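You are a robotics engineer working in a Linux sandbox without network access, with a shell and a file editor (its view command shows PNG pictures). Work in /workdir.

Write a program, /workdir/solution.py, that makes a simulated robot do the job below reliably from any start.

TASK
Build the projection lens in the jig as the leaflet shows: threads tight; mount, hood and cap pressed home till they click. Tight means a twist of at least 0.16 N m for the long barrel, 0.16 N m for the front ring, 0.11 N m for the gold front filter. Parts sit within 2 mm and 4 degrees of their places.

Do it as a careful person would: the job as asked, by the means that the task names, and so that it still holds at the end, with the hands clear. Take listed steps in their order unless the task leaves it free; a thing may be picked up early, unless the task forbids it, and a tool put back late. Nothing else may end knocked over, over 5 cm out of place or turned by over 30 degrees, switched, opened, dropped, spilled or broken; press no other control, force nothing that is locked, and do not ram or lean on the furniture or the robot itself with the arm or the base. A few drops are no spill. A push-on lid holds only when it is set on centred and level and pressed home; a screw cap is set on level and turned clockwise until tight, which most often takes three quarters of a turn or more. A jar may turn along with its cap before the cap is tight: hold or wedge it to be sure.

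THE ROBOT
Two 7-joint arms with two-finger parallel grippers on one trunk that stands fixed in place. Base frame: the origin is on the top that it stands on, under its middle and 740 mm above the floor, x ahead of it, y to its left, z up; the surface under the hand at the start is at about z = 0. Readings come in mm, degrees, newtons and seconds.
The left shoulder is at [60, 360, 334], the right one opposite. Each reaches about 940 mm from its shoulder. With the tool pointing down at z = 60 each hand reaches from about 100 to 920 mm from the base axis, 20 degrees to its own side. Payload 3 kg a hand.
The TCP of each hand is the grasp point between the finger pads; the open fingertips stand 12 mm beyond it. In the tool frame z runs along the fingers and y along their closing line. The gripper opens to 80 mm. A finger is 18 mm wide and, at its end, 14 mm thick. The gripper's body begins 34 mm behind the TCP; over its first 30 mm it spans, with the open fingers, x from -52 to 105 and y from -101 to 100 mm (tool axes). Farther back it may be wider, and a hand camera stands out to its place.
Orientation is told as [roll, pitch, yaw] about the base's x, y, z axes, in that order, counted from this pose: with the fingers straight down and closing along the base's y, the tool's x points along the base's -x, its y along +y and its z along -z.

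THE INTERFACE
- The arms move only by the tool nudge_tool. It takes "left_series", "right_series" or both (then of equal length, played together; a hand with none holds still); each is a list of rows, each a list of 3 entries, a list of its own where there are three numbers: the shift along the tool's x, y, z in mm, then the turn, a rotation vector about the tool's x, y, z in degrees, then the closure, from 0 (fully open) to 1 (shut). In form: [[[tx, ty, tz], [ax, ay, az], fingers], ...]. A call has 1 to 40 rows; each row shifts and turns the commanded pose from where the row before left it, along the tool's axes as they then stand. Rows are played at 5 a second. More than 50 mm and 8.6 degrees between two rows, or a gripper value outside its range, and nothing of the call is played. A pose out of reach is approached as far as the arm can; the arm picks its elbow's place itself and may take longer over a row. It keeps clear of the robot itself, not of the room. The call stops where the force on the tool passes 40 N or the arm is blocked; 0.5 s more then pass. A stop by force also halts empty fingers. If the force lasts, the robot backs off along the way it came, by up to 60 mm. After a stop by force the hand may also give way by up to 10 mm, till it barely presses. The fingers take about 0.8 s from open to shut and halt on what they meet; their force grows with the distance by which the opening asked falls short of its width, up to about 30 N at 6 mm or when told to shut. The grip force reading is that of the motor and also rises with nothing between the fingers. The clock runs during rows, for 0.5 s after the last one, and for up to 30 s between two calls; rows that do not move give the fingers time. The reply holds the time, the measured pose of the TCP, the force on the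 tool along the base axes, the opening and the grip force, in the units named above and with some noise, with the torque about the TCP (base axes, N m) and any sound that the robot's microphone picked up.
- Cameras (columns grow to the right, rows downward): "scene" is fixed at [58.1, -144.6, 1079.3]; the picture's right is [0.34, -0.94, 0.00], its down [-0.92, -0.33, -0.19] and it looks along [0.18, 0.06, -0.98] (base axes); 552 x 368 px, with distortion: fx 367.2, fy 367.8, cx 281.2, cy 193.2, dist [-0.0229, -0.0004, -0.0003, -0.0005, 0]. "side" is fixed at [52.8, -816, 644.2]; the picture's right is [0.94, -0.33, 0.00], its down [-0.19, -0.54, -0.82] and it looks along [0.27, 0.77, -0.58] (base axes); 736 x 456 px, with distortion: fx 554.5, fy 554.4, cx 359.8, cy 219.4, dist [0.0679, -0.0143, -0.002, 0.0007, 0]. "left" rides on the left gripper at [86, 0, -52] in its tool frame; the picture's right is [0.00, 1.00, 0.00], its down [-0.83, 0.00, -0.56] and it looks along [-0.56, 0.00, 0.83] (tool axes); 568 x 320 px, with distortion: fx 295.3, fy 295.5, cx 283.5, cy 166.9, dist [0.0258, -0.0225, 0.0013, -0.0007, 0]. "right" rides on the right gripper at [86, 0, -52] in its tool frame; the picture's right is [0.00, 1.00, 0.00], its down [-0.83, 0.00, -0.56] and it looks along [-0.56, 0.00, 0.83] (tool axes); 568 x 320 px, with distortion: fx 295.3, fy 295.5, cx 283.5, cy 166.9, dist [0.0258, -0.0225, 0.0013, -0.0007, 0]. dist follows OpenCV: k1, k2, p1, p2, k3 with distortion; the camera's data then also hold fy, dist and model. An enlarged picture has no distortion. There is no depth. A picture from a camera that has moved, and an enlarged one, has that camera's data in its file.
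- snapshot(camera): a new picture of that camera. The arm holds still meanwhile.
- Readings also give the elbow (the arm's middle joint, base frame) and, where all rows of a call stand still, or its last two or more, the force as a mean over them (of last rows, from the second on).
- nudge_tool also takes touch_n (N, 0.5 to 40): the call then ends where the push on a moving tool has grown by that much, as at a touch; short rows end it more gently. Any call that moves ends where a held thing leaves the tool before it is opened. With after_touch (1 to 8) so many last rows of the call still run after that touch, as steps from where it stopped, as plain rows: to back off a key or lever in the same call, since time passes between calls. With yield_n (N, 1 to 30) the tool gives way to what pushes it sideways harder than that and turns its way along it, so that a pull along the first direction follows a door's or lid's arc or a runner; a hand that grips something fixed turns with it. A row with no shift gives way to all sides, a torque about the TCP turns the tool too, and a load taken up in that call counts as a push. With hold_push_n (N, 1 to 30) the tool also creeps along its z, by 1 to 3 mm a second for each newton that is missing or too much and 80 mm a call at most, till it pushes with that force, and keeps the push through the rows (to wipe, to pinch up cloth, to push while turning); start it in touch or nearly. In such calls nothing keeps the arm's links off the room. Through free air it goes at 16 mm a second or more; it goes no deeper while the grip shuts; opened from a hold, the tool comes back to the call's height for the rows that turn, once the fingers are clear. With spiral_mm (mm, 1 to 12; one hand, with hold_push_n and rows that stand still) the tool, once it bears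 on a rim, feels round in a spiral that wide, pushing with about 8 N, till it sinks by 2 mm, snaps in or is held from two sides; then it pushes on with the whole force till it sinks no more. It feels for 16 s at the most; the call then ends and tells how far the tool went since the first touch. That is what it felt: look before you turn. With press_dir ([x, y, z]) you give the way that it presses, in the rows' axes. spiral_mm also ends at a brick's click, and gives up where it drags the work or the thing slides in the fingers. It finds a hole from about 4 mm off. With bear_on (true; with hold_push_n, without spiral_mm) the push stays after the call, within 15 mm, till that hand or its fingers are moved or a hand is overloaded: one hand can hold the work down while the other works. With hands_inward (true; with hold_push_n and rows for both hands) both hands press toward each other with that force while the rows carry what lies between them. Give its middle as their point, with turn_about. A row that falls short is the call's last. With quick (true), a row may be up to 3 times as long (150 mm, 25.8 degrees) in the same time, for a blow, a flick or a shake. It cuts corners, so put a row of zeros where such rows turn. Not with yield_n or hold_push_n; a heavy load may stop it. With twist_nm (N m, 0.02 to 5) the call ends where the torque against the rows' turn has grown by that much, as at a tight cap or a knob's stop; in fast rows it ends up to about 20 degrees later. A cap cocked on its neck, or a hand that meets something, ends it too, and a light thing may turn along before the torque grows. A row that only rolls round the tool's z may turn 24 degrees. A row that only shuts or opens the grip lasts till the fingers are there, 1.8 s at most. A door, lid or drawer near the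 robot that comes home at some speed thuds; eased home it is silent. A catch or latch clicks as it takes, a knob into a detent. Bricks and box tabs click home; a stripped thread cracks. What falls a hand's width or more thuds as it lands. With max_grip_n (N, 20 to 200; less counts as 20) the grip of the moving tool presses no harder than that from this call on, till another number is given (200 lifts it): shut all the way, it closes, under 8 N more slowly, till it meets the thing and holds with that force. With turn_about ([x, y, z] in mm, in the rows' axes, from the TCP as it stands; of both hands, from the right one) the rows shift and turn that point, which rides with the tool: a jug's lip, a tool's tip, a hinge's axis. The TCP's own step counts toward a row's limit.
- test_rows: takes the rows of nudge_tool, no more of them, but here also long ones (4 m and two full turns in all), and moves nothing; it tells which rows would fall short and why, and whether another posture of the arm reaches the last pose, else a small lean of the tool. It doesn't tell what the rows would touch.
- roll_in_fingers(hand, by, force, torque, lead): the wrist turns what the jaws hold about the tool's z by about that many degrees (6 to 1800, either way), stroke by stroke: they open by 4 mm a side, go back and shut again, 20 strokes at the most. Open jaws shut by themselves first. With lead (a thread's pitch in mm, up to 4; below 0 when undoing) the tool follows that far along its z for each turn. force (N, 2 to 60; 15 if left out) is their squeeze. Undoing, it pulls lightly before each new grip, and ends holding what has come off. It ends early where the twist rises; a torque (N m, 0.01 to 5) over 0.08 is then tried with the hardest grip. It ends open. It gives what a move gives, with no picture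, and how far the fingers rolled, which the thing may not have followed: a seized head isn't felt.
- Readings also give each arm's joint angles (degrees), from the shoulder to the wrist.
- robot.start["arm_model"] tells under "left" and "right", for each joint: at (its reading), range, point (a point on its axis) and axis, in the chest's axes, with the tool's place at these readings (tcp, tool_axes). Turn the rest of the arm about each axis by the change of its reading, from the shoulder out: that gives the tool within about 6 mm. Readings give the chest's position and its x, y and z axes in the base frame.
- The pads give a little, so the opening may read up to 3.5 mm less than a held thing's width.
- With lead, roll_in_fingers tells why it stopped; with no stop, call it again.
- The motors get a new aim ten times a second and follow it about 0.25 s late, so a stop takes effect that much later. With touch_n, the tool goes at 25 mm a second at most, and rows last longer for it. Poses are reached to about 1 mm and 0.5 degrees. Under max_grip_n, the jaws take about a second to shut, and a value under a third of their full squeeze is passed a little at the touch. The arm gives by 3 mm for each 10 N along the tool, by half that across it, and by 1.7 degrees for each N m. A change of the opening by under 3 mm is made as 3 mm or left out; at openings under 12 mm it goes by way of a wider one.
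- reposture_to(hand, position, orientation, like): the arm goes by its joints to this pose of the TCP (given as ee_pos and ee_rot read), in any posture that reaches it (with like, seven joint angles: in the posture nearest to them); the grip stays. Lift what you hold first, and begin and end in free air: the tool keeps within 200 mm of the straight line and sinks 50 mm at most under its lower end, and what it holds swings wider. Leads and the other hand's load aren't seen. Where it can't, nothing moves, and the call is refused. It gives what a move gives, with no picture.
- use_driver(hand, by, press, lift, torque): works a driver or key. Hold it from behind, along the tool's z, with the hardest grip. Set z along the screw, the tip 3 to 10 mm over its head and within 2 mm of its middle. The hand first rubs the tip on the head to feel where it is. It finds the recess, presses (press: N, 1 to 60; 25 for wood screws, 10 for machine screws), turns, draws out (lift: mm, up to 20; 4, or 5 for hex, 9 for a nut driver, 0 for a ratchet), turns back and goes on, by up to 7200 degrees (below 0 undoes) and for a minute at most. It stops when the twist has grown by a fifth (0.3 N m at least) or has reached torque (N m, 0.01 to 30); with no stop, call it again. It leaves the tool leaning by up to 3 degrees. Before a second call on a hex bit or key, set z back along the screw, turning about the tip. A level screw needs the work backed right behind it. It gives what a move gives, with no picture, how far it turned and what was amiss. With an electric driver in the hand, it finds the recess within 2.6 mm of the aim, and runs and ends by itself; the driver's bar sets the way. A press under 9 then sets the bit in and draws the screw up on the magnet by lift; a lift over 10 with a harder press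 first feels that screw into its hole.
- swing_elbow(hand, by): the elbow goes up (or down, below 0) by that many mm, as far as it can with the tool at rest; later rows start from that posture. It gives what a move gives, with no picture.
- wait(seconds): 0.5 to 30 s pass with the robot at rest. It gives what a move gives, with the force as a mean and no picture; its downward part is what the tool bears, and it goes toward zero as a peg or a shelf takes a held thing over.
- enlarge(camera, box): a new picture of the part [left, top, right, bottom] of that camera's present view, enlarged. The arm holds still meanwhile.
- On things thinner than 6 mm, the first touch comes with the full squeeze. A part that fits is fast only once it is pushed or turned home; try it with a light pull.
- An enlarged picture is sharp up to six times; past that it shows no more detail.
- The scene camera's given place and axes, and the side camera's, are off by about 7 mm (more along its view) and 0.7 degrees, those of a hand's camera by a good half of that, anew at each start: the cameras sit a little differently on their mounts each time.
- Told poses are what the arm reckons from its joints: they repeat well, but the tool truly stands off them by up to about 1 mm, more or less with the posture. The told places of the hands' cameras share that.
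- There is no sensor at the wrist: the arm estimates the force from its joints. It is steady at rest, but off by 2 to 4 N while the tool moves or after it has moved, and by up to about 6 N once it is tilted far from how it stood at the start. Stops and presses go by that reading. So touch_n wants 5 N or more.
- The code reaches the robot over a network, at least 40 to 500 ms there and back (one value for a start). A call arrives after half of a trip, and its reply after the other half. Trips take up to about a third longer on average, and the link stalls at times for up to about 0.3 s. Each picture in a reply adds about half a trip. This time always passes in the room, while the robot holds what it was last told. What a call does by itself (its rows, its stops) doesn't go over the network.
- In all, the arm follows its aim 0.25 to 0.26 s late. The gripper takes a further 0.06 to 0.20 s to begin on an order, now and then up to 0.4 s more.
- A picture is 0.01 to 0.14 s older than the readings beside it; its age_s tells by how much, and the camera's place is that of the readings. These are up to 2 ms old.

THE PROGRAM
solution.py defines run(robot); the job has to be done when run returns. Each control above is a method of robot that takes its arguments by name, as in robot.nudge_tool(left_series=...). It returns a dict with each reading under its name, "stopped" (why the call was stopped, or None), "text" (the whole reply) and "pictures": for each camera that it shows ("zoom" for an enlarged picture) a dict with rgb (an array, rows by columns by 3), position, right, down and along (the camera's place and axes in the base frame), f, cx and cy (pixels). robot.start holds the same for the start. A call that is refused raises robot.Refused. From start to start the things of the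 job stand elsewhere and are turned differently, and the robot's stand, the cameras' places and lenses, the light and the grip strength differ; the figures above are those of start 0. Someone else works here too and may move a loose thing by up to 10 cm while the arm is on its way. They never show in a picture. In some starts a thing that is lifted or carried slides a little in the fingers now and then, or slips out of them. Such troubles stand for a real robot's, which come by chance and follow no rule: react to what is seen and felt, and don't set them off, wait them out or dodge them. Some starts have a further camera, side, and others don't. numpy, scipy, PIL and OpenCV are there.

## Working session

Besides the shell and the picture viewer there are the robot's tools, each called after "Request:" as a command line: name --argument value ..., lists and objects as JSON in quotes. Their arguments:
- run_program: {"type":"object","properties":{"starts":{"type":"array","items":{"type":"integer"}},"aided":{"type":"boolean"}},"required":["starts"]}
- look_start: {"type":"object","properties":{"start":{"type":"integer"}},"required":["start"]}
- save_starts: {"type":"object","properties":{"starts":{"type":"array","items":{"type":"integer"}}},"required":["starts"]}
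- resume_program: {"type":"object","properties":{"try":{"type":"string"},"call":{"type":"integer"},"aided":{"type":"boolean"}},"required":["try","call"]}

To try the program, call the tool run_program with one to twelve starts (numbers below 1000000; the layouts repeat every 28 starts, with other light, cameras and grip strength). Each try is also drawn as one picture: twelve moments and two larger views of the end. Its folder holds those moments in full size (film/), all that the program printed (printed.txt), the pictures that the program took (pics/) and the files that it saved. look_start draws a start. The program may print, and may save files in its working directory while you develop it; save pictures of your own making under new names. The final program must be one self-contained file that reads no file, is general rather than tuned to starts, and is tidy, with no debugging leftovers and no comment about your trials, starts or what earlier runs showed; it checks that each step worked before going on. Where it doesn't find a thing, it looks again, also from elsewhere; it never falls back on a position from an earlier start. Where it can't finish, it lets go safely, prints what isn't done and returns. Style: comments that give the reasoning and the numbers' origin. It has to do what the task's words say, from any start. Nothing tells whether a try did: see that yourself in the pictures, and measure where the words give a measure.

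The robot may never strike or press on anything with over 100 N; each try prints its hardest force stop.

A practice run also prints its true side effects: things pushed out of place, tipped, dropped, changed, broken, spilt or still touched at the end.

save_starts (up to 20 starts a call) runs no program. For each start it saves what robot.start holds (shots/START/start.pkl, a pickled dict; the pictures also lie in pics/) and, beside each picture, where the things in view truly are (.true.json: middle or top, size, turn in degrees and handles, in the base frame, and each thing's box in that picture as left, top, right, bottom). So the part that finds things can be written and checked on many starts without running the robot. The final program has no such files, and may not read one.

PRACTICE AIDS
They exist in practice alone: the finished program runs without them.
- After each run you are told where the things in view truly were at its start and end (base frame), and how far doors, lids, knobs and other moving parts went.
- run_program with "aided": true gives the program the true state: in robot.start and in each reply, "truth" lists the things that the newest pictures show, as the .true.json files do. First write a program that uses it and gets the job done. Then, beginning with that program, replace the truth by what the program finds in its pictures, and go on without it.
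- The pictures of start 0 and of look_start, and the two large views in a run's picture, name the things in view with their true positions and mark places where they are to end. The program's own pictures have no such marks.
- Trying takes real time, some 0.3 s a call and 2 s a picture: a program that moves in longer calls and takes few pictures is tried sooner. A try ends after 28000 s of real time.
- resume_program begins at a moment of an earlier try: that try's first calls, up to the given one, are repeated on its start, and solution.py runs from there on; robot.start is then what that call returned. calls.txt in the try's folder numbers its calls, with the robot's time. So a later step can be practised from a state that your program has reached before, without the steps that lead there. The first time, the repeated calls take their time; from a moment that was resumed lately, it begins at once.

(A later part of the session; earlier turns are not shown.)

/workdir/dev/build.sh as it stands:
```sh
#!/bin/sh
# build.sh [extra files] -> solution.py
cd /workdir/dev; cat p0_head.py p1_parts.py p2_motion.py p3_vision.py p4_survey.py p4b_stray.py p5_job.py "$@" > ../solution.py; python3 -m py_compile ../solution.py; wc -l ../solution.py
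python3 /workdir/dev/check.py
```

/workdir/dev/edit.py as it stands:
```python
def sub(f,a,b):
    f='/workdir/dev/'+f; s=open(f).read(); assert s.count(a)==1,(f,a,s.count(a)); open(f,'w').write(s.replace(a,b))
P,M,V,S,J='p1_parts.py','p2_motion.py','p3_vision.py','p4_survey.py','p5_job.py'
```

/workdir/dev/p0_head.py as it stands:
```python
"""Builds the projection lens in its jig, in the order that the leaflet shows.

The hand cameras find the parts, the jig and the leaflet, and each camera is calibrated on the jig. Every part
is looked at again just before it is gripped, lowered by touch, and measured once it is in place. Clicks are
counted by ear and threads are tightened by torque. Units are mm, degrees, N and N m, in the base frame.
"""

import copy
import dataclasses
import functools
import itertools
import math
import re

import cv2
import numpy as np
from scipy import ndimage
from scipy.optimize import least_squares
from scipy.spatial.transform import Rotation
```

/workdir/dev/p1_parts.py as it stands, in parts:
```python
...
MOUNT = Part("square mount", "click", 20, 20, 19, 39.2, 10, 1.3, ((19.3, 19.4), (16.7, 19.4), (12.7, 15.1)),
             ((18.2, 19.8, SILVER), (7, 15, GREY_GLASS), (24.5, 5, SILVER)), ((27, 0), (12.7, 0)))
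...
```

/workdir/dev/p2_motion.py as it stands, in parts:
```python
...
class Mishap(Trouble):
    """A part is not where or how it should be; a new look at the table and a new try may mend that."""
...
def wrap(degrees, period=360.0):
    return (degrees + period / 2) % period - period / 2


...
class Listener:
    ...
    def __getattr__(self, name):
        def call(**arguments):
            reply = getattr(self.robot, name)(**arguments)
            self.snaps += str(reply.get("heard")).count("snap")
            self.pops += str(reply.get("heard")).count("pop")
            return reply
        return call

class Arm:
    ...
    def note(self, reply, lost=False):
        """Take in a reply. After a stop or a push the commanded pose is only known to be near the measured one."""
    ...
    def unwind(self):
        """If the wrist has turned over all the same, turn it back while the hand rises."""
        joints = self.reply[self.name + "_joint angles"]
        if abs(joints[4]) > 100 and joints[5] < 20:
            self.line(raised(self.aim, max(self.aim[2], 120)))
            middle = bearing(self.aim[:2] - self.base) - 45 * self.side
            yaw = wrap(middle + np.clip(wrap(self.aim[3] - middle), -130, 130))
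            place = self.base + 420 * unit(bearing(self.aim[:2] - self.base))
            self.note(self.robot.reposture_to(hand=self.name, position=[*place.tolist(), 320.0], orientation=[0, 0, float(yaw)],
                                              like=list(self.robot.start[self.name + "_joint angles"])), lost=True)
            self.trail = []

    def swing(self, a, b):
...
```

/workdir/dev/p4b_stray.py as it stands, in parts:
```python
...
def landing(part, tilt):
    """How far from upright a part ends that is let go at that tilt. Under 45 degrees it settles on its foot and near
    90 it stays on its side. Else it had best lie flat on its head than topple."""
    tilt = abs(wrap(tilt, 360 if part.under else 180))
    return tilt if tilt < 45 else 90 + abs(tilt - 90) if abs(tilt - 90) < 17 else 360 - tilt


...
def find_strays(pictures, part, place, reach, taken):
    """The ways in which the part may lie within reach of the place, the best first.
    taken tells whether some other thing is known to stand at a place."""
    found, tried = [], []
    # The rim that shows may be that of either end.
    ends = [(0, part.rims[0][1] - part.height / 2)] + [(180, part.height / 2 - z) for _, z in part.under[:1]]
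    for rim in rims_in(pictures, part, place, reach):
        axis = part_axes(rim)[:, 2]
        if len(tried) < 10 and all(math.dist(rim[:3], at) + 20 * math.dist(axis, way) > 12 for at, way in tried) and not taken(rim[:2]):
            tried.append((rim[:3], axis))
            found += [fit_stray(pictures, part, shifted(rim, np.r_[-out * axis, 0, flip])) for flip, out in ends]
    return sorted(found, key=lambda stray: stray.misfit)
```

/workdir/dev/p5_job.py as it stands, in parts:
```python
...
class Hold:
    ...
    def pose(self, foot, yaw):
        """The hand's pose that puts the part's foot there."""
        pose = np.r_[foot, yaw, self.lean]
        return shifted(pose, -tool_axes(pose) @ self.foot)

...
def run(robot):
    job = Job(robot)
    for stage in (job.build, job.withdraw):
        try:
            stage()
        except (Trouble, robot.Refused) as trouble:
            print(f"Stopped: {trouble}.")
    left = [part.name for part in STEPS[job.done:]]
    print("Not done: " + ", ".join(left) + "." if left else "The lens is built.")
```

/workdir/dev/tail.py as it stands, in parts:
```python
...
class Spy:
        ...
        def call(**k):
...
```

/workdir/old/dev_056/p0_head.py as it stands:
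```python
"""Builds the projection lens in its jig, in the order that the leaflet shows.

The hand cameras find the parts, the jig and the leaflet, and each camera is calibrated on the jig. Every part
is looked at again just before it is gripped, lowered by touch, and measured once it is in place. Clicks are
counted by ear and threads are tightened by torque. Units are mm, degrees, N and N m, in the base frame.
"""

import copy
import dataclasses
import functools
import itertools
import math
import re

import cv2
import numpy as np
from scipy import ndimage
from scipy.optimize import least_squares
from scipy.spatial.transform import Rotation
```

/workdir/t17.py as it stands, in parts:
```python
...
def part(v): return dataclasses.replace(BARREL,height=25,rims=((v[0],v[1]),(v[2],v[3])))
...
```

```bash
cd /workdir && cat > /tmp/e1.py <<'EOF'
exec(open('/workdir/dev/edit.py').read())
T='p4b_stray.py'
sub(M,'''        def call(**arguments):
            reply = getattr(self.robot, name)(**arguments)
''','''        def call(**arguments):
            try:
                reply = getattr(self.robot, name)(**arguments)
            except self.robot.Refused as refusal:
                raise Mishap(f"the robot refused a call: {refusal}") from refusal
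''')
sub(M,'''            self.note(self.robot.reposture_to(hand=self.name, position=[*place.tolist(), 320.0], orientation=[0, 0, float(yaw)],
                                              like=list(self.robot.start[self.name + "_joint angles"])), lost=True)
            self.trail = []
''','''            with contextlib.suppress(Mishap):       # it may find a way from the next pose
                self.note(self.robot.reposture_to(hand=self.name, position=[*place.tolist(), 320.0], orientation=[0, 0, float(yaw)],
                                                  like=list(self.robot.start[self.name + "_joint angles"])), lost=True)
                self.trail = []
''')
sub('p0_head.py','import copy\n','import contextlib\nimport copy\n')
sub(J,'except (Trouble, robot.Refused) as trouble:','except Trouble as trouble:')
sub(T,'''    """How far from upright a part ends that is let go at that tilt. Under 45 degrees it settles on its foot and near
    90 it stays on its side. Else it had best lie flat on its head than topple."""
    tilt = abs(wrap(tilt, 360 if part.under else 180))
    return tilt if tilt < 45 else 90 + abs(tilt - 90) if abs(tilt - 90) < 17 else 360 - tilt
''','''    """How far from upright a part ends that is let go at that tilt. Under 45 degrees it settles on its foot, and it
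    may stay on its side. Else it had best lie flat on its head than topple."""
    tilt = abs(wrap(tilt, 360 if part.under else 180))
    off_side = abs(tilt - (118 if part is MOUNT else 90))       # the mount rests on its plate's edge and its narrower collar
    return tilt if tilt < 45 else 90 + off_side if off_side < 17 else 360 - tilt
''')
sub(T,'''    return sorted(found, key=lambda stray: stray.misfit)
''','''    return sorted((stray for stray in found if not taken(stray.pose[:2])), key=lambda stray: stray.misfit)
''')
EOF
python3 /tmp/e1.py && dev/build.sh tail.py && grep -n "taken\|m0.48" runs/056_start216/log.txt | head -5; grep -n "m0.48" -B6 -A6 runs/056_start216/log.txt | grep -v "^.*#" | cut -c1-250
```

```text
1755 ../solution.py
undefined set() set() unused []
450:!! LOOK r15 v4 m0.48 t17 | true t0 z7 err2
445-     truth spacer ring (285.00, 126.00, 7.00) (0.00, 15.00) yaw -90.00 tilt 0 rel [1.3, -0.9, 76.4]
447-     truth spacer ring (285.00, 126.00, 7.00) (0.00, 15.00) yaw -90.00 tilt 0 rel [0.5, 1.3, 76.2]
449-     truth spacer ring (285.00, 126.00, 7.00) (0.00, 15.00) yaw -90.00 tilt 0 rel [-1.1, 1.4, 76.5]
450:!! LOOK r15 v4 m0.48 t17 | true t0 z7 err2
453-     truth white lens cap (304.00, -9.00, 8.00) (0.00, 15.00) yaw 70.00 tilt 0 rel [47.5, 34.0, 73.9]
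455-     truth white lens cap (304.00, -9.00, 8.00) (0.00, 15.00) yaw 70.00 tilt 0 rel [33.9, -47.2, 74.4]
```

```bash
cd /workdir && grep -h "LOOK r1[05]\|LOOK r30" runs/056_start*/log.txt | grep "true t0 " | awk '{print $3,$4,$5,$6,$9,$10,$11}' | sort | uniq -c | awk '{printf "%s %s %s %s %s|", $2,$3,$4,$5,$8}'; echo
```

```text
r10 v1 - | |r10 v1 - | |r10 v3 m0.34 t0 err0|r10 v3 m0.50 t2 err0|r10 v4 m0.25 t0 err0|r10 v4 m0.26 t0 err0|r10 v4 m0.28 t0 err0|r10 v4 m0.29 t0 err0|r10 v4 m0.30 t0 err1|r10 v4 m0.31 t0 err0|r10 v4 m0.32 t0 err0|r10 v4 m0.33 t0 err1|r10 v4 m0.33 t0 err1|r10 v4 m0.35 t0 err0|r10 v4 m0.35 t0 err0|r10 v4 m0.36 t0 err0|r10 v4 m0.37 t0 err0|r10 v4 m0.38 t0 err0|r10 v4 m0.46 t0 err1|r15 v4 m0.38 t0 err0|r15 v4 m0.48 t17 err2|r15 v4 m0.66 t167 err1126|r15 v4 m0.66 t66 err151|r15 v4 m0.67 t166 err1125|r15 v4 m0.67 t62 err1143|r15 v4 m0.69 t65 err184|r15 v4 m0.70 t121 err1125|r15 v4 m0.70 t170 err1112|r15 v4 m0.70 t59 err154|r15 v4 m0.70 t64 err1144|r15 v4 m0.70 t64 err1145|r15 v4 m0.70 t65 err229|r15 v4 m0.70 t69 err1137|r15 v4 m0.71 t112 err201|r15 v4 m0.71 t62 err1143|r15 v4 m0.72 t139 err397|r15 v4 m0.73 t51 err1133|r15 v4 m0.74 t175 err1112|r15 v4 m0.75 t115 err1125|r15 v4 m0.75 t124 err1124|r15 v4 m0.75 t179 err1113|r15 v4 m0.76 t121 err1117|r15 v4 m0.76 t123 err1125|r15 v4 m0.77 t180 err1113|r15 v4 m0.79 t115 err1114|r15 v4 m1.00 t114 err355|r30 v3 m0.25 t1 err0|r30 v4 m0.20 t0 err0|r30 v4 m0.21 t0 err0|r30 v4 m0.22 t1 err0|r30 v4 m0.25 t0 err0|r30 v4 m0.25 t0 err0|r30 v4 m0.26 t0 err0|r30 v4 m0.26 t0 err0|r30 v4 m0.32 t0 err0|r30 v4 m0.32 t0 err1|r30 v4 m0.34 t0 err0|
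```

Request:
run_program --starts '[223,224,225,226,227,228,229,230,231,232,233,234]' --aided true

```text
start 223: the program ran to its end; ended at 1054 s after 590 calls; force stops 0; side effects: none; picture: runs/057_start223/film.png
truly, at the start (base frame, mm): gold lens cell middle [518.0, 2.0, 8.0], turned 148.0 degrees; spacer ring middle [334.0, 205.0, 7.0], turned -98.0 degrees; red lens cell middle [503.0, 224.0, 8.0], turned -52.0 degrees; aperture stop middle [265.0, 73.0, 7.0], turned -126.0 degrees; green lens cell middle [403.0, 356.0, 8.0], turned 143.0 degrees; spacer ring middle [500.0, 354.0, 7.0], turned 47.0 degrees; blue lens cell middle [227.0, 203.0, 8.0], turned -119.0 degrees; aperture ring middle [360.0, -54.0, 8.0], turned 51.0 degrees; orange trim ring middle [398.0, -252.0, 6.0], turned -35.0 degrees; ribbed focus ring middle [515.0, -120.0, 22.0], turned 18.0 degrees; square lens mount middle [552.0, 455.0, 10.0], turned 112.0 degrees; long barrel middle [494.0, -265.0, 25.0], turned -81.0 degrees; front ring middle [287.0, -244.0, 10.0], turned 22.0 degrees; gold front filter middle [343.0, -159.0, 7.0], turned -68.0 degrees; lens hood middle [507.0, 138.0, 14.0], turned -167.0 degrees; white lens cap middle [270.0, -72.0, 8.0], turned -81.0 degrees
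truly, at the end (base frame, mm): gold lens cell middle [390.0, 80.0, 34.0], turned 47.0 degrees; spacer ring middle [390.0, 80.0, 45.0], turned -135.0 degrees; red lens cell middle [390.0, 80.0, 56.0], turned 171.0 degrees; aperture stop middle [390.0, 80.0, 67.0], turned 148.0 degrees; green lens cell middle [390.0, 80.0, 77.0], turned 60.0 degrees; spacer ring middle [390.0, 80.0, 88.0], turned -35.0 degrees; blue lens cell middle [390.0, 79.0, 99.0], turned 180.0 degrees; aperture ring middle [390.0, 80.0, 35.0], turned -7.0 degrees; orange trim ring middle [390.0, 80.0, 49.0], turned -47.0 degrees; ribbed focus ring middle [390.0, 80.0, 76.0], turned 58.0 degrees; square lens mount middle [390.0, 80.0, 20.0], turned 1.0 degrees; long barrel middle [390.0, 80.0, 65.0], turned -90.0 degrees; front ring middle [390.0, 80.0, 109.0], turned 20.0 degrees; gold front filter middle [390.0, 80.0, 123.0], turned -97.0 degrees; lens hood middle [390.0, 80.0, 134.0], turned 80.0 degrees; white lens cap middle [390.0, 80.0, 149.0], turned -101.0 degrees
The lens is built.
calls 590 time 1053.9 MB 332

start 224: the program ran to its end; ended at 1491 s after 1202 calls; force stops 0; side effects: none; picture: runs/057_start224/film.png
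truly, at the start (base frame, mm): gold lens cell middle [562.0, 285.0, 8.0], turned -54.0 degrees; spacer ring middle [241.0, 339.0, 7.0], turned -113.0 degrees; red lens cell middle [257.0, 126.0, 8.0], turned 122.0 degrees; aperture stop middle [426.0, 222.0, 7.0], turned 176.0 degrees; green lens cell middle [423.0, 120.0, 8.0], turned 1.0 degrees; spacer ring middle [449.0, 333.0, 7.0], turned -62.0 degrees; blue lens cell middle [501.0, 208.0, 8.0], turned -94.0 degrees; aperture ring middle [294.0, -163.0, 8.0], turned 2.0 degrees; orange trim ring middle [501.0, -157.0, 6.0], turned 3.0 degrees; ribbed focus ring middle [381.0, -413.0, 22.0], turned 17.0 degrees; square lens mount middle [336.0, 267.0, 10.0], turned 5.0 degrees; long barrel middle [129.0, -74.0, 25.0], turned 36.0 degrees; front ring middle [185.0, -275.0, 10.0], turned 172.0 degrees; gold front filter middle [402.0, -247.0, 7.0], turned -144.0 degrees; lens hood middle [617.0, -376.0, 14.0], turned 122.0 degrees; white lens cap middle [407.0, -155.0, 8.0], turned -84.0 degrees
truly, at the end (base frame, mm): gold lens cell middle [390.0, -20.0, 34.0], turned -123.0 degrees; spacer ring middle [390.0, -20.0, 88.0], turned -175.0 degrees; red lens cell middle [390.0, -20.0, 56.0], turned 79.0 degrees; aperture stop middle [390.0, -20.0, 67.0], turned 111.0 degrees; green lens cell middle [390.0, -20.0, 77.0], turned -54.0 degrees; spacer ring middle [390.0, -20.0, 45.0], turned -145.0 degrees; blue lens cell middle [390.0, -20.0, 99.0], turned -162.0 degrees; aperture ring middle [389.0, -20.0, 35.0], turned -47.0 degrees; orange trim ring middle [390.0, -20.0, 49.0], turned 41.0 degrees; ribbed focus ring middle [391.0, -20.0, 76.0], turned 26.0 degrees; square lens mount middle [390.0, -20.0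, 20.0], turned -89.0 degrees; long barrel middle [390.0, -20.0, 65.0], turned 91.0 degrees; front ring middle [390.0, -20.0, 109.0], turned 67.0 degrees; gold front filter middle [390.0, -20.0, 123.0], turned -162.0 degrees; lens hood middle [390.0, -20.0, 134.0], turned 110.0 degrees; white lens cap middle [390.0, -20.0, 149.0], turned -105.0 degrees
the right arm was stopped: stopped in row 1 (right hand): the arm was blocked (arm near the robot's body); the commanded pose is now the measured one; looking again
the focus ring is not where it was seen; looking again
The lens is built.
calls 1202 time 1490.9 MB 332

start 225: the program ran to its end; ended at 1291 s after 984 calls; force stops 0; side effects: none; picture: runs/057_start225/film.png
truly, at the start (base frame, mm): gold lens cell middle [499.0, -115.0, 8.0], turned 147.0 degrees; spacer ring middle [106.0, 223.0, 7.0], turned -19.0 degrees; red lens cell middle [331.0, 89.0, 8.0], turned -134.0 degrees; aperture stop middle [491.0, 0.0, 7.0], turned -178.0 degrees; green lens cell middle [342.0, 402.0, 8.0], turned -21.0 degrees; spacer ring middle [456.0, 147.0, 7.0], turned 116.0 degrees; blue lens cell middle [245.0, -42.0, 8.0], turned 14.0 degrees; aperture ring middle [183.0, -180.0, 8.0], turned -24.0 degrees; orange trim ring middle [404.0, -303.0, 6.0], turned 71.0 degrees; ribbed focus ring middle [373.0, -144.0, 22.0], turned -136.0 degrees; square lens mount middle [570.0, 256.0, 10.0], turned 143.0 degrees; long barrel middle [503.0, -316.0, 25.0], turned -79.0 degrees; front ring middle [277.0, -271.0, 10.0], turned -57.0 degrees; gold front filter middle [176.0, -31.0, 7.0], turned 6.0 degrees; lens hood middle [501.0, -205.0, 14.0], turned 34.0 degrees; white lens cap middle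 [332.0, -419.0, 8.0], turned 83.0 degrees
truly, at the end (base frame, mm): gold lens cell middle [390.0, -20.0, 34.0], turned 84.0 degrees; red lens cell middle [390.0, -20.0, 56.0], turned -153.0 degrees; aperture stop middle [390.0, -20.0, 67.0], turned -175.0 degrees; green lens cell middle [391.0, -20.0, 77.0], turned -110.0 degrees; spacer ring middle [390.0, -20.0, 45.0], turned 91.0 degrees; blue lens cell middle [390.0, -20.0, 99.0], turned -79.0 degrees; aperture ring middle [390.0, -20.0, 35.0], turned -49.0 degrees; orange trim ring middle [390.0, -20.0, 49.0], turned 50.0 degrees; ribbed focus ring middle [390.0, -21.0, 76.0], turned -159.0 degrees; square lens mount middle [390.0, -20.0, 20.0], turned 90.0 degrees; long barrel middle [390.0, -20.0, 65.0], turned -91.0 degrees; front ring middle [390.0, -20.0, 109.0], turned -82.0 degrees; lens hood middle [390.0, -20.0, 134.0], turned 54.0 degrees; white lens cap middle [390.0, -20.0, 149.0], turned 90.0 degrees
the gold cell is not where it was seen; looking again
the white cap is no longer in the hand; looking again
The lens is built.
calls 984 time 1291.0 MB 332

start 226: the program ran to its end; ended at 1340 s after 657 calls; force stops 0; side effects: none; picture: runs/057_start226/film.png
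truly, at the start (base frame, mm): gold lens cell middle [334.0, 260.0, 8.0], turned 49.0 degrees; spacer ring middle [300.0, 43.0, 7.0], turned -113.0 degrees; red lens cell middle [272.0, -70.0, 8.0], turned 149.0 degrees; aperture stop middle [251.0, 298.0, 7.0], turned 6.0 degrees; green lens cell middle [320.0, 173.0, 8.0], turned 71.0 degrees; spacer ring middle [467.0, 265.0, 7.0], turned -29.0 degrees; blue lens cell middle [490.0, 97.0, 8.0], turned 140.0 degrees; aperture ring middle [440.0, -295.0, 8.0], turned 68.0 degrees; orange trim ring middle [516.0, -76.0, 6.0], turned -52.0 degrees; ribbed focus ring middle [433.0, -179.0, 22.0], turned 81.0 degrees; square lens mount middle [242.0, 124.0, 10.0], turned -159.0 degrees; long barrel middle [224.0, -256.0, 25.0], turned -50.0 degrees; front ring middle [277.0, -150.0, 10.0], turned 73.0 degrees; gold front filter middle [188.0, -72.0, 7.0], turned 124.0 degrees; lens hood middle [421.0, -456.0, 14.0], turned -10.0 degrees; white lens cap middle [564.0, -344.0, 8.0], turned -102.0 degrees
truly, at the end (base frame, mm): gold lens cell middle [390.0, -20.0, 34.0], turned -23.0 degrees; spacer ring middle [390.0, -20.0, 45.0], turned 143.0 degrees; red lens cell middle [390.0, -20.0, 56.0], turned 131.0 degrees; aperture stop middle [390.0, -20.0, 66.0], turned -57.0 degrees; green lens cell middle [390.0, -20.0, 77.0], turned 30.0 degrees; spacer ring middle [390.0, -20.0, 88.0], turned -99.0 degrees; blue lens cell middle [390.0, -20.0, 99.0], turned 36.0 degrees; aperture ring middle [390.0, -20.0, 35.0], turned 46.0 degrees; orange trim ring middle [390.0, -20.0, 49.0], turned -32.0 degrees; ribbed focus ring middle [390.0, -20.0, 76.0], turned 62.0 degrees; square lens mount middle [390.0, -20.0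, 20.0], turned -179.0 degrees; long barrel middle [390.0, -20.0, 65.0], turned -93.0 degrees; front ring middle [390.0, -20.0, 109.0], turned 27.0 degrees; gold front filter middle [390.0, -20.0, 123.0], turned 63.0 degrees; lens hood middle [390.0, -20.0, 134.0], turned -39.0 degrees; white lens cap middle [390.0, -20.0, 149.0], turned -91.0 degrees
the focus ring is no longer in the hand; looking again
the lens hood catches 8.4 mm above its place; looking again
The lens is built.
calls 657 time 1339.4 MB 332

start 227: the program ran to its end; ended at 1185 s after 842 calls; force stops 0; side effects: none; picture: runs/057_start227/film.png
truly, at the start (base frame, mm): gold lens cell middle [291.0, 167.0, 8.0], turned 32.0 degrees; spacer ring middle [400.0, 173.0, 7.0], turned 25.0 degrees; red lens cell middle [254.0, 7.0, 8.0], turned 144.0 degrees; aperture stop middle [257.0, 266.0, 7.0], turned 164.0 degrees; green lens cell middle [383.0, 329.0, 8.0], turned -102.0 degrees; spacer ring middle [439.0, 261.0, 7.0], turned 88.0 degrees; blue lens cell middle [504.0, 30.0, 8.0], turned 18.0 degrees; aperture ring middle [167.0, -90.0, 8.0], turned 89.0 degrees; orange trim ring middle [282.0, -128.0, 6.0], turned -177.0 degrees; ribbed focus ring middle [513.0, -77.0, 22.0], turned 171.0 degrees; square lens mount middle [180.0, 159.0, 10.0], turned 131.0 degrees; long barrel middle [552.0, -369.0, 25.0], turned -132.0 degrees; front ring middle [396.0, -149.0, 10.0], turned -87.0 degrees; gold front filter middle [414.0, -260.0, 7.0], turned -73.0 degrees; lens hood middle [164.0, -257.0, 14.0], turned -29.0 degrees; white lens cap middle [320.0, -379.0, 8.0], turned -55.0 degrees
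truly, at the end (base frame, mm): gold lens cell middle [390.0, -20.0, 34.0], turned -5.0 degrees; spacer ring middle [390.0, -20.0, 45.0], turned -13.0 degrees; red lens cell middle [390.0, -20.0, 56.0], turned 153.0 degrees; aperture stop middle [390.0, -20.0, 66.0], turned 94.0 degrees; green lens cell middle [390.0, -20.0, 77.0], turned 160.0 degrees; spacer ring middle [390.0, -20.0, 88.0], turned 10.0 degrees; blue lens cell middle [390.0, -20.0, 99.0], turned -102.0 degrees; aperture ring middle [390.0, -20.0, 35.0], turned 9.0 degrees; orange trim ring middle [391.0, -20.0, 49.0], turned 133.0 degrees; ribbed focus ring middle [390.0, -20.0, 76.0], turned -145.0 degrees; square lens mount middle [390.0, -20.0, 20.0], turned 90.0 degrees; long barrel middle [390.0, -20.0, 65.0], turned -95.0 degrees; front ring middle [390.0, -20.0, 109.0], turned -122.0 degrees; gold front filter middle [390.0, -20.0, 123.0], turned -92.0 degrees; lens hood middle [390.0, -20.0, 134.0], turned -169.0 degrees; white lens cap middle [390.0, -20.0, 151.0], turned -49.0 degrees
Stopped: the white cap is not home.
Not done: white cap.
calls 842 time 1185.0 MB 332

start 228: the program ran to its end; ended at 1065 s after 842 calls; force stops 0; side effects: none; picture: runs/057_start228/film.png
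truly, at the start (base frame, mm): gold lens cell middle [292.0, 384.0, 8.0], turned -88.0 degrees; spacer ring middle [361.0, 271.0, 7.0], turned 135.0 degrees; red lens cell middle [329.0, -128.0, 8.0], turned 174.0 degrees; aperture stop middle [255.0, 59.0, 7.0], turned 134.0 degrees; green lens cell middle [350.0, 177.0, 8.0], turned 80.0 degrees; spacer ring middle [465.0, 77.0, 7.0], turned -150.0 degrees; blue lens cell middle [104.0, 160.0, 8.0], turned -92.0 degrees; aperture ring middle [222.0, 203.0, 8.0], turned -171.0 degrees; orange trim ring middle [389.0, -219.0, 6.0], turned 148.0 degrees; ribbed focus ring middle [507.0, -30.0, 22.0], turned -56.0 degrees; square lens mount middle [210.0, -66.0, 10.0], turned 91.0 degrees; long barrel middle [623.0, -316.0, 25.0], turned -176.0 degrees; front ring middle [288.0, -213.0, 10.0], turned -137.0 degrees; gold front filter middle [395.0, -325.0, 7.0], turned 138.0 degrees; lens hood middle [489.0, -149.0, 14.0], turned -174.0 degrees; white lens cap middle [173.0, -201.0, 8.0], turned 36.0 degrees
truly, at the end (base frame, mm): gold lens cell middle [390.0, -20.0, 34.0], turned -90.0 degrees; spacer ring middle [390.0, -20.0, 88.0], turned 60.0 degrees; red lens cell middle [390.0, -21.0, 56.0], turned 127.0 degrees; aperture stop middle [390.0, -21.0, 66.0], turned 75.0 degrees; green lens cell middle [390.0, -20.0, 77.0], turned 17.0 degrees; spacer ring middle [390.0, -20.0, 45.0], turned 165.0 degrees; blue lens cell middle [390.0, -20.0, 99.0], turned 175.0 degrees; aperture ring middle [390.0, -20.0, 35.0], turned 110.0 degrees; orange trim ring middle [390.0, -20.0, 49.0], turned 112.0 degrees; ribbed focus ring middle [390.0, -20.0, 76.0], turned -34.0 degrees; square lens mount middle [390.0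, -20.0, 20.0], turned 90.0 degrees; long barrel middle [390.0, -20.0, 65.0], turned -84.0 degrees; front ring middle [390.0, -20.0, 109.0], turned -172.0 degrees; gold front filter middle [390.0, -20.0, 123.0], turned 134.0 degrees; lens hood middle [390.0, -20.0, 134.0], turned -156.0 degrees; white lens cap middle [390.0, -20.0, 149.0], turned 22.0 degrees
The lens is built.
calls 842 time 1064.7 MB 332

start 229: the program ran to its end; ended at 995 s after 775 calls; force stops 0; side effects: none; picture: runs/057_start229/film.png
truly, at the start (base frame, mm): gold lens cell middle [229.0, -87.0, 8.0], turned -90.0 degrees; spacer ring middle [562.0, 160.0, 7.0], turned 148.0 degrees; red lens cell middle [430.0, 59.0, 8.0], turned 163.0 degrees; aperture stop middle [375.0, -4.0, 7.0], turned 90.0 degrees; green lens cell middle [523.0, 35.0, 8.0], turned 75.0 degrees; spacer ring middle [349.0, 310.0, 7.0], turned -61.0 degrees; blue lens cell middle [191.0, -150.0, 8.0], turned -160.0 degrees; aperture ring middle [520.0, -321.0, 8.0], turned 0.0 degrees; orange trim ring middle [269.0, -203.0, 6.0], turned -150.0 degrees; ribbed focus ring middle [503.0, -149.0, 22.0], turned -88.0 degrees; square lens mount middle [314.0, 176.0, 10.0], turned -9.0 degrees; long barrel middle [550.0, -536.0, 25.0], turned -131.0 degrees; front ring middle [451.0, -503.0, 10.0], turned -92.0 degrees; gold front filter middle [285.0, -371.0, 7.0], turned -166.0 degrees; lens hood middle [432.0, -339.0, 14.0], turned 39.0 degrees; white lens cap middle [328.0, -467.0, 8.0], turned -133.0 degrees
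truly, at the end (base frame, mm): gold lens cell middle [390.0, -120.0, 34.0], turned -105.0 degrees; spacer ring middle [390.0, -120.0, 45.0], turned 69.0 degrees; red lens cell middle [390.0, -120.0, 56.0], turned 112.0 degrees; aperture stop middle [390.0, -120.0, 67.0], turned 44.0 degrees; green lens cell middle [390.0, -120.0, 77.0], turned -39.0 degrees; spacer ring middle [390.0, -120.0, 88.0], turned -142.0 degrees; blue lens cell middle [390.0, -120.0, 99.0], turned -179.0 degrees; aperture ring middle [390.0, -120.0, 35.0], turned -1.0 degrees; orange trim ring middle [390.0, -120.0, 49.0], turned 164.0 degrees; ribbed focus ring middle [390.0, -120.0, 76.0], turned -177.0 degrees; square lens mount middle [390.0, -120.0, 20.0], turned -89.0 degrees; long barrel middle [390.0, -120.0, 65.0], turned -95.0 degrees; front ring middle [390.0, -120.0, 109.0], turned -92.0 degrees; gold front filter middle [390.0, -120.0, 123.0], turned 130.0 degrees; lens hood middle [390.0, -120.0, 134.0], turned 42.0 degrees; white lens cap middle [390.0, -120.0, 149.0], turned -122.0 degrees
The lens is built.
calls 775 time 994.5 MB 332

start 230: the program ran to its end; ended at 1276 s after 623 calls; force stops 0; side effects: none; picture: runs/057_start230/film.png
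truly, at the start (base frame, mm): gold lens cell middle [244.0, 8.0, 8.0], turned 155.0 degrees; spacer ring middle [103.0, 158.0, 7.0], turned 28.0 degrees; red lens cell middle [436.0, 188.0, 8.0], turned 126.0 degrees; aperture stop middle [465.0, 43.0, 7.0], turned 97.0 degrees; green lens cell middle [506.0, 120.0, 8.0], turned 15.0 degrees; spacer ring middle [499.0, -80.0, 7.0], turned -110.0 degrees; blue lens cell middle [396.0, 85.0, 8.0], turned -2.0 degrees; aperture ring middle [489.0, -233.0, 8.0], turned -24.0 degrees; orange trim ring middle [466.0, -455.0, 6.0], turned 12.0 degrees; ribbed focus ring middle [183.0, -244.0, 22.0], turned 20.0 degrees; square lens mount middle [259.0, -99.0, 10.0], turned -20.0 degrees; long barrel middle [458.0, -359.0, 25.0], turned -153.0 degrees; front ring middle [319.0, -248.0, 10.0], turned -82.0 degrees; gold front filter middle [329.0, -331.0, 7.0], turned -124.0 degrees; lens hood middle [496.0, -538.0, 14.0], turned -4.0 degrees; white lens cap middle [349.0, -476.0, 8.0], turned 153.0 degrees
truly, at the end (base frame, mm): gold lens cell middle [390.0, -120.0, 34.0], turned 102.0 degrees; red lens cell middle [390.0, -120.0, 56.0], turned 71.0 degrees; aperture stop middle [390.0, -120.0, 67.0], turned 56.0 degrees; green lens cell middle [390.0, -120.0, 77.0], turned -43.0 degrees; spacer ring middle [390.0, -120.0, 45.0], turned -47.0 degrees; blue lens cell middle [390.0, -120.0, 99.0], turned -46.0 degrees; aperture ring middle [390.0, -120.0, 35.0], turned 6.0 degrees; orange trim ring middle [390.0, -120.0, 49.0], turned -24.0 degrees; ribbed focus ring middle [390.0, -120.0, 76.0], turned -1.0 degrees; square lens mount middle [390.0, -120.0, 20.0], turned -89.0 degrees; long barrel middle [390.0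, -120.0, 65.0], turned -109.0 degrees; front ring middle [390.0, -120.0, 109.0], turned -126.0 degrees; gold front filter middle [390.0, -120.0, 123.0], turned -151.0 degrees; lens hood middle [390.0, -120.0, 134.0], turned 7.0 degrees; white lens cap middle [390.0, -120.0, 149.0], turned 177.0 degrees
the gold front filter is no longer in the hand; looking again
The lens is built.
calls 623 time 1276.3 MB 332

start 231: the program ran to its end; ended at 1153 s after 535 calls; force stops 0; side effects: none; picture: runs/057_start231/film.png
truly, at the start (base frame, mm): gold lens cell middle [329.0, 108.0, 8.0], turned -12.0 degrees; spacer ring middle [420.0, 259.0, 7.0], turned -13.0 degrees; red lens cell middle [514.0, -118.0, 8.0], turned 130.0 degrees; aperture stop middle [422.0, 109.0, 7.0], turned 73.0 degrees; green lens cell middle [463.0, 367.0, 8.0], turned -39.0 degrees; spacer ring middle [150.0, -31.0, 7.0], turned -48.0 degrees; blue lens cell middle [508.0, 162.0, 8.0], turned 10.0 degrees; aperture ring middle [229.0, -22.0, 8.0], turned 94.0 degrees; orange trim ring middle [369.0, -236.0, 6.0], turned -96.0 degrees; ribbed focus ring middle [285.0, -229.0, 22.0], turned -67.0 degrees; square lens mount middle [218.0, 239.0, 10.0], turned 115.0 degrees; long barrel middle [553.0, -420.0, 25.0], turned 92.0 degrees; front ring middle [372.0, -147.0, 10.0], turned -101.0 degrees; gold front filter middle [404.0, -428.0, 7.0], turned 141.0 degrees; lens hood middle [518.0, 76.0, 14.0], turned -131.0 degrees; white lens cap middle [509.0, -283.0, 8.0], turned 10.0 degrees
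truly, at the end (base frame, mm): gold lens cell middle [390.0, -20.0, 34.0], turned -60.0 degrees; spacer ring middle [390.0, -20.0, 88.0], turned -90.0 degrees; red lens cell middle [390.0, -20.0, 56.0], turned 167.0 degrees; aperture stop middle [390.0, -20.0, 66.0], turned -5.0 degrees; green lens cell middle [390.0, -20.0, 77.0], turned -126.0 degrees; spacer ring middle [390.0, -20.0, 45.0], turned -126.0 degrees; blue lens cell middle [390.0, -20.0, 99.0], turned -84.0 degrees; aperture ring middle [390.0, -20.0, 35.0], turned 29.0 degrees; orange trim ring middle [390.0, -20.0, 49.0], turned 138.0 degrees; ribbed focus ring middle [390.0, -20.0, 76.0], turned -88.0 degrees; square lens mount middle [390.0, -20.0, 20.0], turned 0.0 degrees; long barrel middle [390.0, -20.0, 65.0], turned -74.0 degrees; front ring middle [390.0, -20.0, 109.0], turned -136.0 degrees; gold front filter middle [390.0, -20.0, 123.0], turned 153.0 degrees; lens hood middle [390.0, -20.0, 134.0], turned -95.0 degrees; white lens cap middle [390.0, -20.0, 149.0], turned 2.0 degrees
The lens is built.
calls 535 time 1152.4 MB 332

start 232: the program ran to its end; ended at 1006 s after 544 calls; force stops 0; side effects: none; picture: runs/057_start232/film.png
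truly, at the start (base frame, mm): gold lens cell middle [479.0, 273.0, 8.0], turned -109.0 degrees; spacer ring middle [358.0, 236.0, 7.0], turned 90.0 degrees; red lens cell middle [312.0, 173.0, 8.0], turned 112.0 degrees; aperture stop middle [259.0, 277.0, 7.0], turned 126.0 degrees; green lens cell middle [21.0, 188.0, 8.0], turned 18.0 degrees; spacer ring middle [117.0, 40.0, 7.0], turned 0.0 degrees; blue lens cell middle [452.0, 112.0, 8.0], turned 129.0 degrees; aperture ring middle [223.0, -298.0, 8.0], turned -112.0 degrees; orange trim ring middle [450.0, -61.0, 6.0], turned 74.0 degrees; ribbed focus ring middle [295.0, -158.0, 22.0], turned 179.0 degrees; square lens mount middle [364.0, 404.0, 10.0], turned 138.0 degrees; long barrel middle [397.0, -360.0, 25.0], turned 103.0 degrees; front ring middle [79.0, -131.0, 10.0], turned 105.0 degrees; gold front filter middle [465.0, -246.0, 7.0], turned -106.0 degrees; lens hood middle [215.0, 50.0, 14.0], turned 83.0 degrees; white lens cap middle [536.0, -369.0, 8.0], turned -62.0 degrees
truly, at the end (base frame, mm): gold lens cell middle [340.0, 30.0, 34.0], turned -174.0 degrees; spacer ring middle [340.0, 30.0, 45.0], turned 37.0 degrees; red lens cell middle [340.0, 30.0, 56.0], turned 47.0 degrees; aperture stop middle [340.0, 30.0, 67.0], turned 52.0 degrees; green lens cell middle [340.0, 30.0, 78.0], turned -55.0 degrees; spacer ring middle [340.0, 30.0, 89.0], turned -93.0 degrees; blue lens cell middle [340.0, 30.0, 100.0], turned 172.0 degrees; aperture ring middle [340.0, 30.0, 36.0], turned -136.0 degrees; orange trim ring middle [340.0, 30.0, 49.0], turned -71.0 degrees; ribbed focus ring middle [340.0, 30.0, 77.0], turned 158.0 degrees; square lens mount middle [340.0, 30.0, 20.0],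 turned 1.0 degrees; long barrel middle [340.0, 30.0, 65.0], turned -80.0 degrees; front ring middle [340.0, 30.0, 110.0], turned 96.0 degrees; gold front filter middle [340.0, 30.0, 123.0], turned -117.0 degrees; lens hood middle [340.0, 30.0, 134.0], turned 16.0 degrees; white lens cap middle [340.0, 30.0, 150.0], turned -42.0 degrees
The lens is built.
calls 544 time 1005.6 MB 332

start 233: the program ran to its end; ended at 3139 s after 5001 calls; force stops 0; side effects: none; picture: runs/057_start233/film.png
truly, at the start (base frame, mm): gold lens cell middle [280.0, 263.0, 8.0], turned 6.0 degrees; spacer ring middle [456.0, 31.0, 7.0], turned 175.0 degrees; red lens cell middle [136.0, 131.0, 8.0], turned 116.0 degrees; aperture stop middle [208.0, 273.0, 7.0], turned -127.0 degrees; green lens cell middle [334.0, 401.0, 8.0], turned 19.0 degrees; spacer ring middle [372.0, 207.0, 7.0], turned 159.0 degrees; blue lens cell middle [450.0, -93.0, 8.0], turned -75.0 degrees; aperture ring middle [216.0, -300.0, 8.0], turned -58.0 degrees; orange trim ring middle [309.0, -161.0, 6.0], turned -107.0 degrees; ribbed focus ring middle [344.0, -246.0, 22.0], turned -73.0 degrees; square lens mount middle [217.0, 170.0, 10.0], turned -179.0 degrees; long barrel middle [443.0, -240.0, 25.0], turned 64.0 degrees; front ring middle [614.0, -361.0, 10.0], turned 54.0 degrees; gold front filter middle [87.0, -71.0, 7.0], turned -113.0 degrees; lens hood middle [186.0, 20.0, 14.0], turned -138.0 degrees; white lens cap middle [422.0, -449.0, 8.0], turned -66.0 degrees
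truly, at the end (base frame, mm): gold lens cell middle [340.0, -20.0, 34.0], turned -61.0 degrees; spacer ring middle [340.0, -20.0, 45.0], turned -108.0 degrees; red lens cell middle [340.0, -20.0, 56.0], turned 61.0 degrees; aperture stop middle [340.0, -20.0, 66.0], turned 158.0 degrees; green lens cell middle [340.0, -20.0, 77.0], turned -78.0 degrees; spacer ring middle [340.0, -20.0, 88.0], turned 102.0 degrees; blue lens cell middle [340.0, -20.0, 99.0], turned 134.0 degrees; aperture ring middle [216.0, -300.0, 8.0], turned -58.0 degrees; orange trim ring middle [309.0, -161.0, 6.0], turned -107.0 degrees; ribbed focus ring middle [274.0, -250.0, 22.0], turned -80.0 degrees; square lens mount middle [340.0, -20.0, 20.0], turned 89.0 degrees; long barrel middle [340.0, -20.0, 65.0], turned -102.0 degrees; front ring middle [614.0, -361.0, 10.0], turned 54.0 degrees; gold front filter middle [87.0, -71.0, 7.0], turned -113.0 degrees; lens hood middle [186.0, 20.0, 14.0], turned -138.0 degrees; white lens cap middle [422.0, -449.0, 8.0], turned -66.0 degrees
the hand did not get down to the aperture ring; looking again
neither hand can get at the aperture ring; looking again
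neither hand can get at the aperture ring; looking again
neither hand can get at the aperture ring; looking again
neither hand can get at the aperture ring; looking again
ts)
  File "solution.py", line 1661, in call
    if STATE['n'] > 5000: raise RuntimeError('too many calls')
                          ^^^^^^^^^^^^^^^^^^^^^^^^^^^^^^^^^^^^
RuntimeError: too many calls

calls 5001 time 3135.4 MB 370

start 234: the program ran to its end; ended at 1600 s after 948 calls; force stops 0; side effects: none; picture: runs/057_start234/film.png
truly, at the start (base frame, mm): gold lens cell middle [260.0, 214.0, 8.0], turned -98.0 degrees; spacer ring middle [318.0, 62.0, 7.0], turned 73.0 degrees; red lens cell middle [505.0, -54.0, 8.0], turned -178.0 degrees; aperture stop middle [392.0, -10.0, 7.0], turned 26.0 degrees; green lens cell middle [216.0, 50.0, 8.0], turned 20.0 degrees; spacer ring middle [459.0, 22.0, 7.0], turned -21.0 degrees; blue lens cell middle [576.0, 160.0, 8.0], turned -96.0 degrees; aperture ring middle [184.0, -350.0, 8.0], turned -9.0 degrees; orange trim ring middle [496.0, -162.0, 6.0], turned 65.0 degrees; ribbed focus ring middle [192.0, -223.0, 22.0], turned 161.0 degrees; square lens mount middle [241.0, -57.0, 10.0], turned -25.0 degrees; long barrel middle [411.0, -505.0, 25.0], turned -79.0 degrees; front ring middle [428.0, -402.0, 10.0], turned -100.0 degrees; gold front filter middle [309.0, -419.0, 7.0], turned 74.0 degrees; lens hood middle [592.0, -398.0, 14.0], turned -149.0 degrees; white lens cap middle [397.0, -251.0, 8.0], turned -93.0 degrees
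truly, at the end (base frame, mm): gold lens cell middle [390.0, -120.0, 34.0], turned -161.0 degrees; spacer ring middle [390.0, -120.0, 88.0], turned 23.0 degrees; red lens cell middle [390.0, -120.0, 56.0], turned -116.0 degrees; aperture stop middle [390.0, -120.0, 67.0], turned -26.0 degrees; green lens cell middle [390.0, -120.0, 77.0], turned -12.0 degrees; spacer ring middle [390.0, -120.0, 45.0], turned -63.0 degrees; blue lens cell middle [390.0, -120.0, 99.0], turned -159.0 degrees; aperture ring middle [390.0, -120.0, 35.0], turned -55.0 degrees; orange trim ring middle [390.0, -120.0, 49.0], turned 42.0 degrees; ribbed focus ring middle [390.0, -120.0, 76.0], turned 144.0 degrees; square lens mount middle [390.0, -120.0, 20.0], turned -89.0 degrees; long barrel middle [390.0, -120.0, 65.0], turned -98.0 degrees; front ring middle [390.0, -120.0, 109.0], turned -113.0 degrees; gold front filter middle [390.0, -120.0, 123.0], turned 36.0 degrees; lens hood middle [390.0, -120.0, 134.0], turned -172.0 degrees; white lens cap middle [390.0, -120.0, 149.0], turned -108.0 degrees
the square mount catches 5.9 mm above its place; looking again
Stopped: the white cap is not home.
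Not done: white cap.
calls 948 time 1599.3 MB 332
```

```bash
cd /workdir; cp -r dev old/dev_057; awk '/> put_on white cap/{f=1} f' runs/057_start227/log.txt | grep -v "test:" | cut -c1-200 | tail -62
```

```text
     #792 t1133 r nudg 2  [390.0, -19.6, 160.6] [0.0, 0.2, 50.8] F [1.4, 1.0, 1.0] T (-0.17, 0.18, 0.06) w 72.90     
> inspect R white cap 143.30
     #793 t1134 r nudg 2  [390.4, -19.9, 198.1] [-0.1, 0.1, 50.8] F [0.6, 1.9, -2.0] T (-0.25, 0.14, 0.07) w 72.90     
     truth white lens cap (390.00, -20.00, 151.00) (143.00, 158.00) yaw -49.00 tilt 0 rel [0.2, 0.3, 47.1]
     fit white cap [390.3, -20.1, 143.0, 0.1] 0.60 misfit 0.51
  < inspect True
> fasten white cap
> push_home R white cap False
     #795 t1136 r nudg 4  [389.4, -20.3, 160.3] [0.0, 0.2, 50.8] F [0.9, 2.4, -0.3] T (-0.22, 0.14, 0.16) w 72.90     
     #796 t1138 r nudg 2  [389.5, -20.4, 160.3] [0.0, 0.1, 50.8] F [1.2, 2.2, -0.3] T (-0.22, 0.15, 0.16) w 55.90     
     #797 t1139 r nudg 1  [389.6, -20.3, 160.2] [0.0, 0.1, 50.8] F [0.7, 2.0, 2.5] T (-0.21, 0.13, 0.17) w 55.90     
     #798 t1140 r nudg 1  [389.5, -20.1, 160.2] [-0.1, 0.1, 50.7] F [1.6, 1.1, 5.3] T (-0.24, 0.12, 0.18) w 55.90     
     #799 t1140 r nudg 1  [389.3, -20.3, 160.1] [-0.1, 0.0, 50.7] F [1.6, 2.3, 7.7] T (-0.26, 0.07, 0.17) w 55.90     
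     #800 t1141 r nudg 1  [389.5, -20.4, 160.0] [-0.1, 0.0, 50.7] F [0.0, 2.0, 10.8] T (-0.22, 0.07, 0.17) w 55.90     
     #801 t1142 r nudg 1  [389.5, -20.3, 159.9] [-0.1, -0.1, 50.7] F [0.1, 1.8, 13.2] T (-0.22, 0.09, 0.18) w 55.90     
     #802 t1143 r nudg 1  [389.6, -20.5, 159.8] [0.0, -0.2, 50.7] F [-0.5, 3.1, 19.3] T (-0.22, 0.12, 0.15) w 55.90     
     #803 t1144 r nudg 1  [389.7, -20.5, 159.8] [0.0, -0.2, 50.7] F [-1.2, 2.8, 21.9] T (-0.22, 0.13, 0.15) w 55.90     
     #804 t1145 r nudg 1  [389.5, -20.4, 159.8] [-0.2, -0.2, 50.7] F [-0.1, 2.0, 24.1] T (-0.21, 0.10, 0.18) w 55.90     
     #805 t1146 r nudg 2  [389.8, -20.0, 160.2] [-0.1, 0.2, 50.8] F [1.0, 1.4, 2.3] T (-0.26, 0.19, 0.15) w 55.90     
     #806 t1147 r nudg 1  [389.2, -20.3, 161.6] [-0.1, 0.1, 50.7] F [1.5, 2.6, -0.9] T (-0.34, 0.04, 0.14) w 55.90     
     #807 t1148 r nudg 1  [389.3, -20.3, 162.5] [-0.1, 0.2, 50.8] F [1.8, 2.0, -1.9] T (-0.24, 0.12, 0.16) w 55.90     
     #808 t1149 r nudg 1  [389.1, -20.4, 163.6] [0.0, 0.2, 50.8] F [0.7, 2.3, -0.7] T (-0.19, 0.12, 0.17) w 55.90     
     #809 t1150 r nudg 1  [389.4, -20.3, 161.5] [-0.1, 0.1, 50.8] F [2.1, 2.9, -0.9] T (-0.29, 0.22, 0.19) w 55.90     
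     #810 t1151 r nudg 1  [389.4, -20.4, 160.3] [-0.1, 0.1, 50.8] F [1.3, 2.2, -1.0] T (-0.22, 0.12, 0.19) w 55.90     
     #811 t1152 r nudg 1  [389.6, -20.3, 160.2] [0.0, 0.1, 50.8] F [0.5, 2.5, 1.8] T (-0.23, 0.09, 0.20) w 55.90     
     #812 t1152 r nudg 1  [389.9, -20.2, 160.1] [0.0, 0.1, 50.8] F [0.1, 2.5, 4.8] T (-0.26, 0.11, 0.19) w 55.90     
     #813 t1153 r nudg 1  [389.6, -20.3, 160.0] [-0.1, 0.0, 50.7] F [0.5, 2.8, 9.5] T (-0.26, 0.03, 0.17) w 55.90     
     #814 t1154 r nudg 1  [389.6, -20.3, 159.9] [-0.1, 0.0, 50.7] F [0.3, 2.6, 12.1] T (-0.27, 0.04, 0.17) w 55.90     
     #815 t1155 r nudg 1  [389.5, -20.6, 159.9] [-0.1, -0.2, 50.7] F [1.6, 3.7, 14.5] T (-0.22, 0.15, 0.15) w 55.90     
     #816 t1156 r nudg 1  [389.6, -20.6, 159.8] [0.0, -0.2, 50.7] F [1.1, 3.8, 17.4] T (-0.22, 0.16, 0.15) w 55.90     
     #817 t1157 r nudg 1  [389.4, -20.5, 159.8] [-0.2, -0.2, 50.7] F [2.2, 3.2, 20.3] T (-0.23, 0.11, 0.16) w 55.90     
     #818 t1158 r nudg 1  [389.4, -20.4, 159.8] [-0.2, -0.2, 50.7] F [2.0, 2.6, 23.1] T (-0.24, 0.12, 0.16) w 55.90     
     #819 t1159 r nudg 1  [389.3, -20.6, 159.4] [-0.1, -0.3, 50.7] F [2.1, 4.2, 25.5] T (-0.25, 0.14, 0.16) w 55.90     
     #820 t1160 r nudg 2  [389.3, -20.2, 159.9] [0.0, 0.1, 50.7] F [1.7, 1.2, 1.6] T (-0.17, 0.20, 0.08) w 55.90     
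     #821 t1161 r nudg 1  [389.4, -20.4, 161.1] [0.0, 0.2, 50.8] F [2.1, 2.1, -1.9] T (-0.23, 0.21, 0.04) w 55.90     
     #822 t1162 r nudg 1  [389.4, -20.3, 162.0] [0.0, 0.1, 50.8] F [2.3, 1.8, -2.2] T (-0.21, 0.29, 0.07) w 55.90     
     #823 t1163 r nudg 1  [389.5, -20.5, 163.1] [0.0, 0.1, 50.8] F [1.4, 1.9, -2.2] T (-0.18, 0.18, 0.08) w 55.90     
     #824 t1164 r nudg 1  [389.4, -20.6, 160.6] [0.0, 0.1, 50.8] F [2.1, 1.2, -2.0] T (-0.09, 0.21, 0.08) w 55.90     
     #825 t1165 r nudg 1  [389.6, -20.5, 160.4] [0.0, 0.1, 50.8] F [2.0, 0.7, -0.5] T (-0.04, 0.24, 0.07) w 55.90     
     #826 t1166 r nudg 1  [389.4, -20.3, 160.2] [-0.1, 0.1, 50.7] F [3.2, -0.5, 4.2] T (-0.10, 0.30, 0.04) w 55.90     
     #827 t1166 r nudg 1  [389.3, -20.5, 160.2] [-0.1, 0.0, 50.7] F [3.5, 1.1, 7.0] T (-0.19, 0.30, 0.03) w 55.90     
     #828 t1167 r nudg 1  [389.2, -20.6, 160.1] [-0.1, 0.0, 50.7] F [3.3, 1.1, 9.6] T (-0.18, 0.31, 0.03) w 55.90     
     #829 t1168 r nudg 1  [389.3, -20.6, 160.0] [-0.1, -0.1, 50.7] F [2.5, 0.9, 12.7] T (-0.19, 0.31, 0.05) w 55.90     
     #830 t1169 r nudg 1  [389.3, -20.9, 160.0] [-0.1, -0.2, 50.7] F [2.0, 2.4, 14.7] T (-0.16, 0.28, 0.03) w 55.90     
     #831 t1170 r nudg 1  [389.3, -21.0, 159.9] [0.0, -0.2, 50.7] F [1.6, 2.6, 17.4] T (-0.16, 0.30, 0.03) w 55.90     
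     #832 t1171 r nudg 1  [389.1, -20.9, 159.9] [-0.1, -0.2, 50.7] F [2.8, 1.3, 19.9] T (-0.10, 0.26, 0.07) w 55.90     
     #833 t1172 r nudg 1  [389.3, -20.8, 159.4] [-0.2, -0.2, 50.7] F [1.6, 0.0, 26.1] T (-0.08, 0.28, 0.09) w 55.90     
     #834 t1173 r nudg 2  [389.6, -20.7, 159.9] [-0.1, 0.1, 50.8] F [0.9, 0.8, 1.7] T (-0.10, 0.12, 0.04) w 55.90     
     #835 t1175 r nudg 2  [389.4, -20.5, 159.0] [-0.1, 0.1, 50.8] F [1.2, 2.5, -1.5] T (-0.26, 0.09, 0.08) w 72.90   HEARD snap  
  < push_home True
> inspect R white cap 142
     #836 t1176 r nudg 2  [389.2, -20.6, 196.1] [0.0, 0.1, 50.8] F [0.9, 1.4, -0.4] T (-0.14, 0.17, 0.12) w 72.90     
     truth white lens cap (390.00, -20.00, 151.00) (143.00, 158.00) yaw -49.00 tilt 0 rel [-1.0, -0.2, 45.1]
     fit white cap [388.0, -22.4, 141.7, 0.1] 0.41 misfit 0.71
     #838 t1177 r nudg 2  [389.3, -20.5, 197.0] [-0.1, 0.1, 50.8] F [0.8, 1.8, -1.4] T (-0.18, 0.13, 0.10) w 72.90     
     #839 t1180 r nudg 10  [389.2, -20.4, 196.5] [0.0, 0.2, 110.8] F [1.0, 1.8, -2.0] T (-0.03, 0.09, 0.15) w 72.90     
     truth white lens cap (390.00, -20.00, 151.00) (143.00, 158.00) yaw -49.00 tilt 0 rel [-0.2, -0.9, 45.5]
     fit white cap [391.2, -23.1, 141.7, 0.1] 0.43 misfit 0.65
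  < inspect False
!! fasten the white cap is not home
> withdraw
     #842 t1185 r nudg 19  [500.4, -480.5, 348.8] [0.0, 0.1, -0.1] F [0.7, 2.3, -2.0] T (-0.09, 0.05, 0.15) w 72.90     
```

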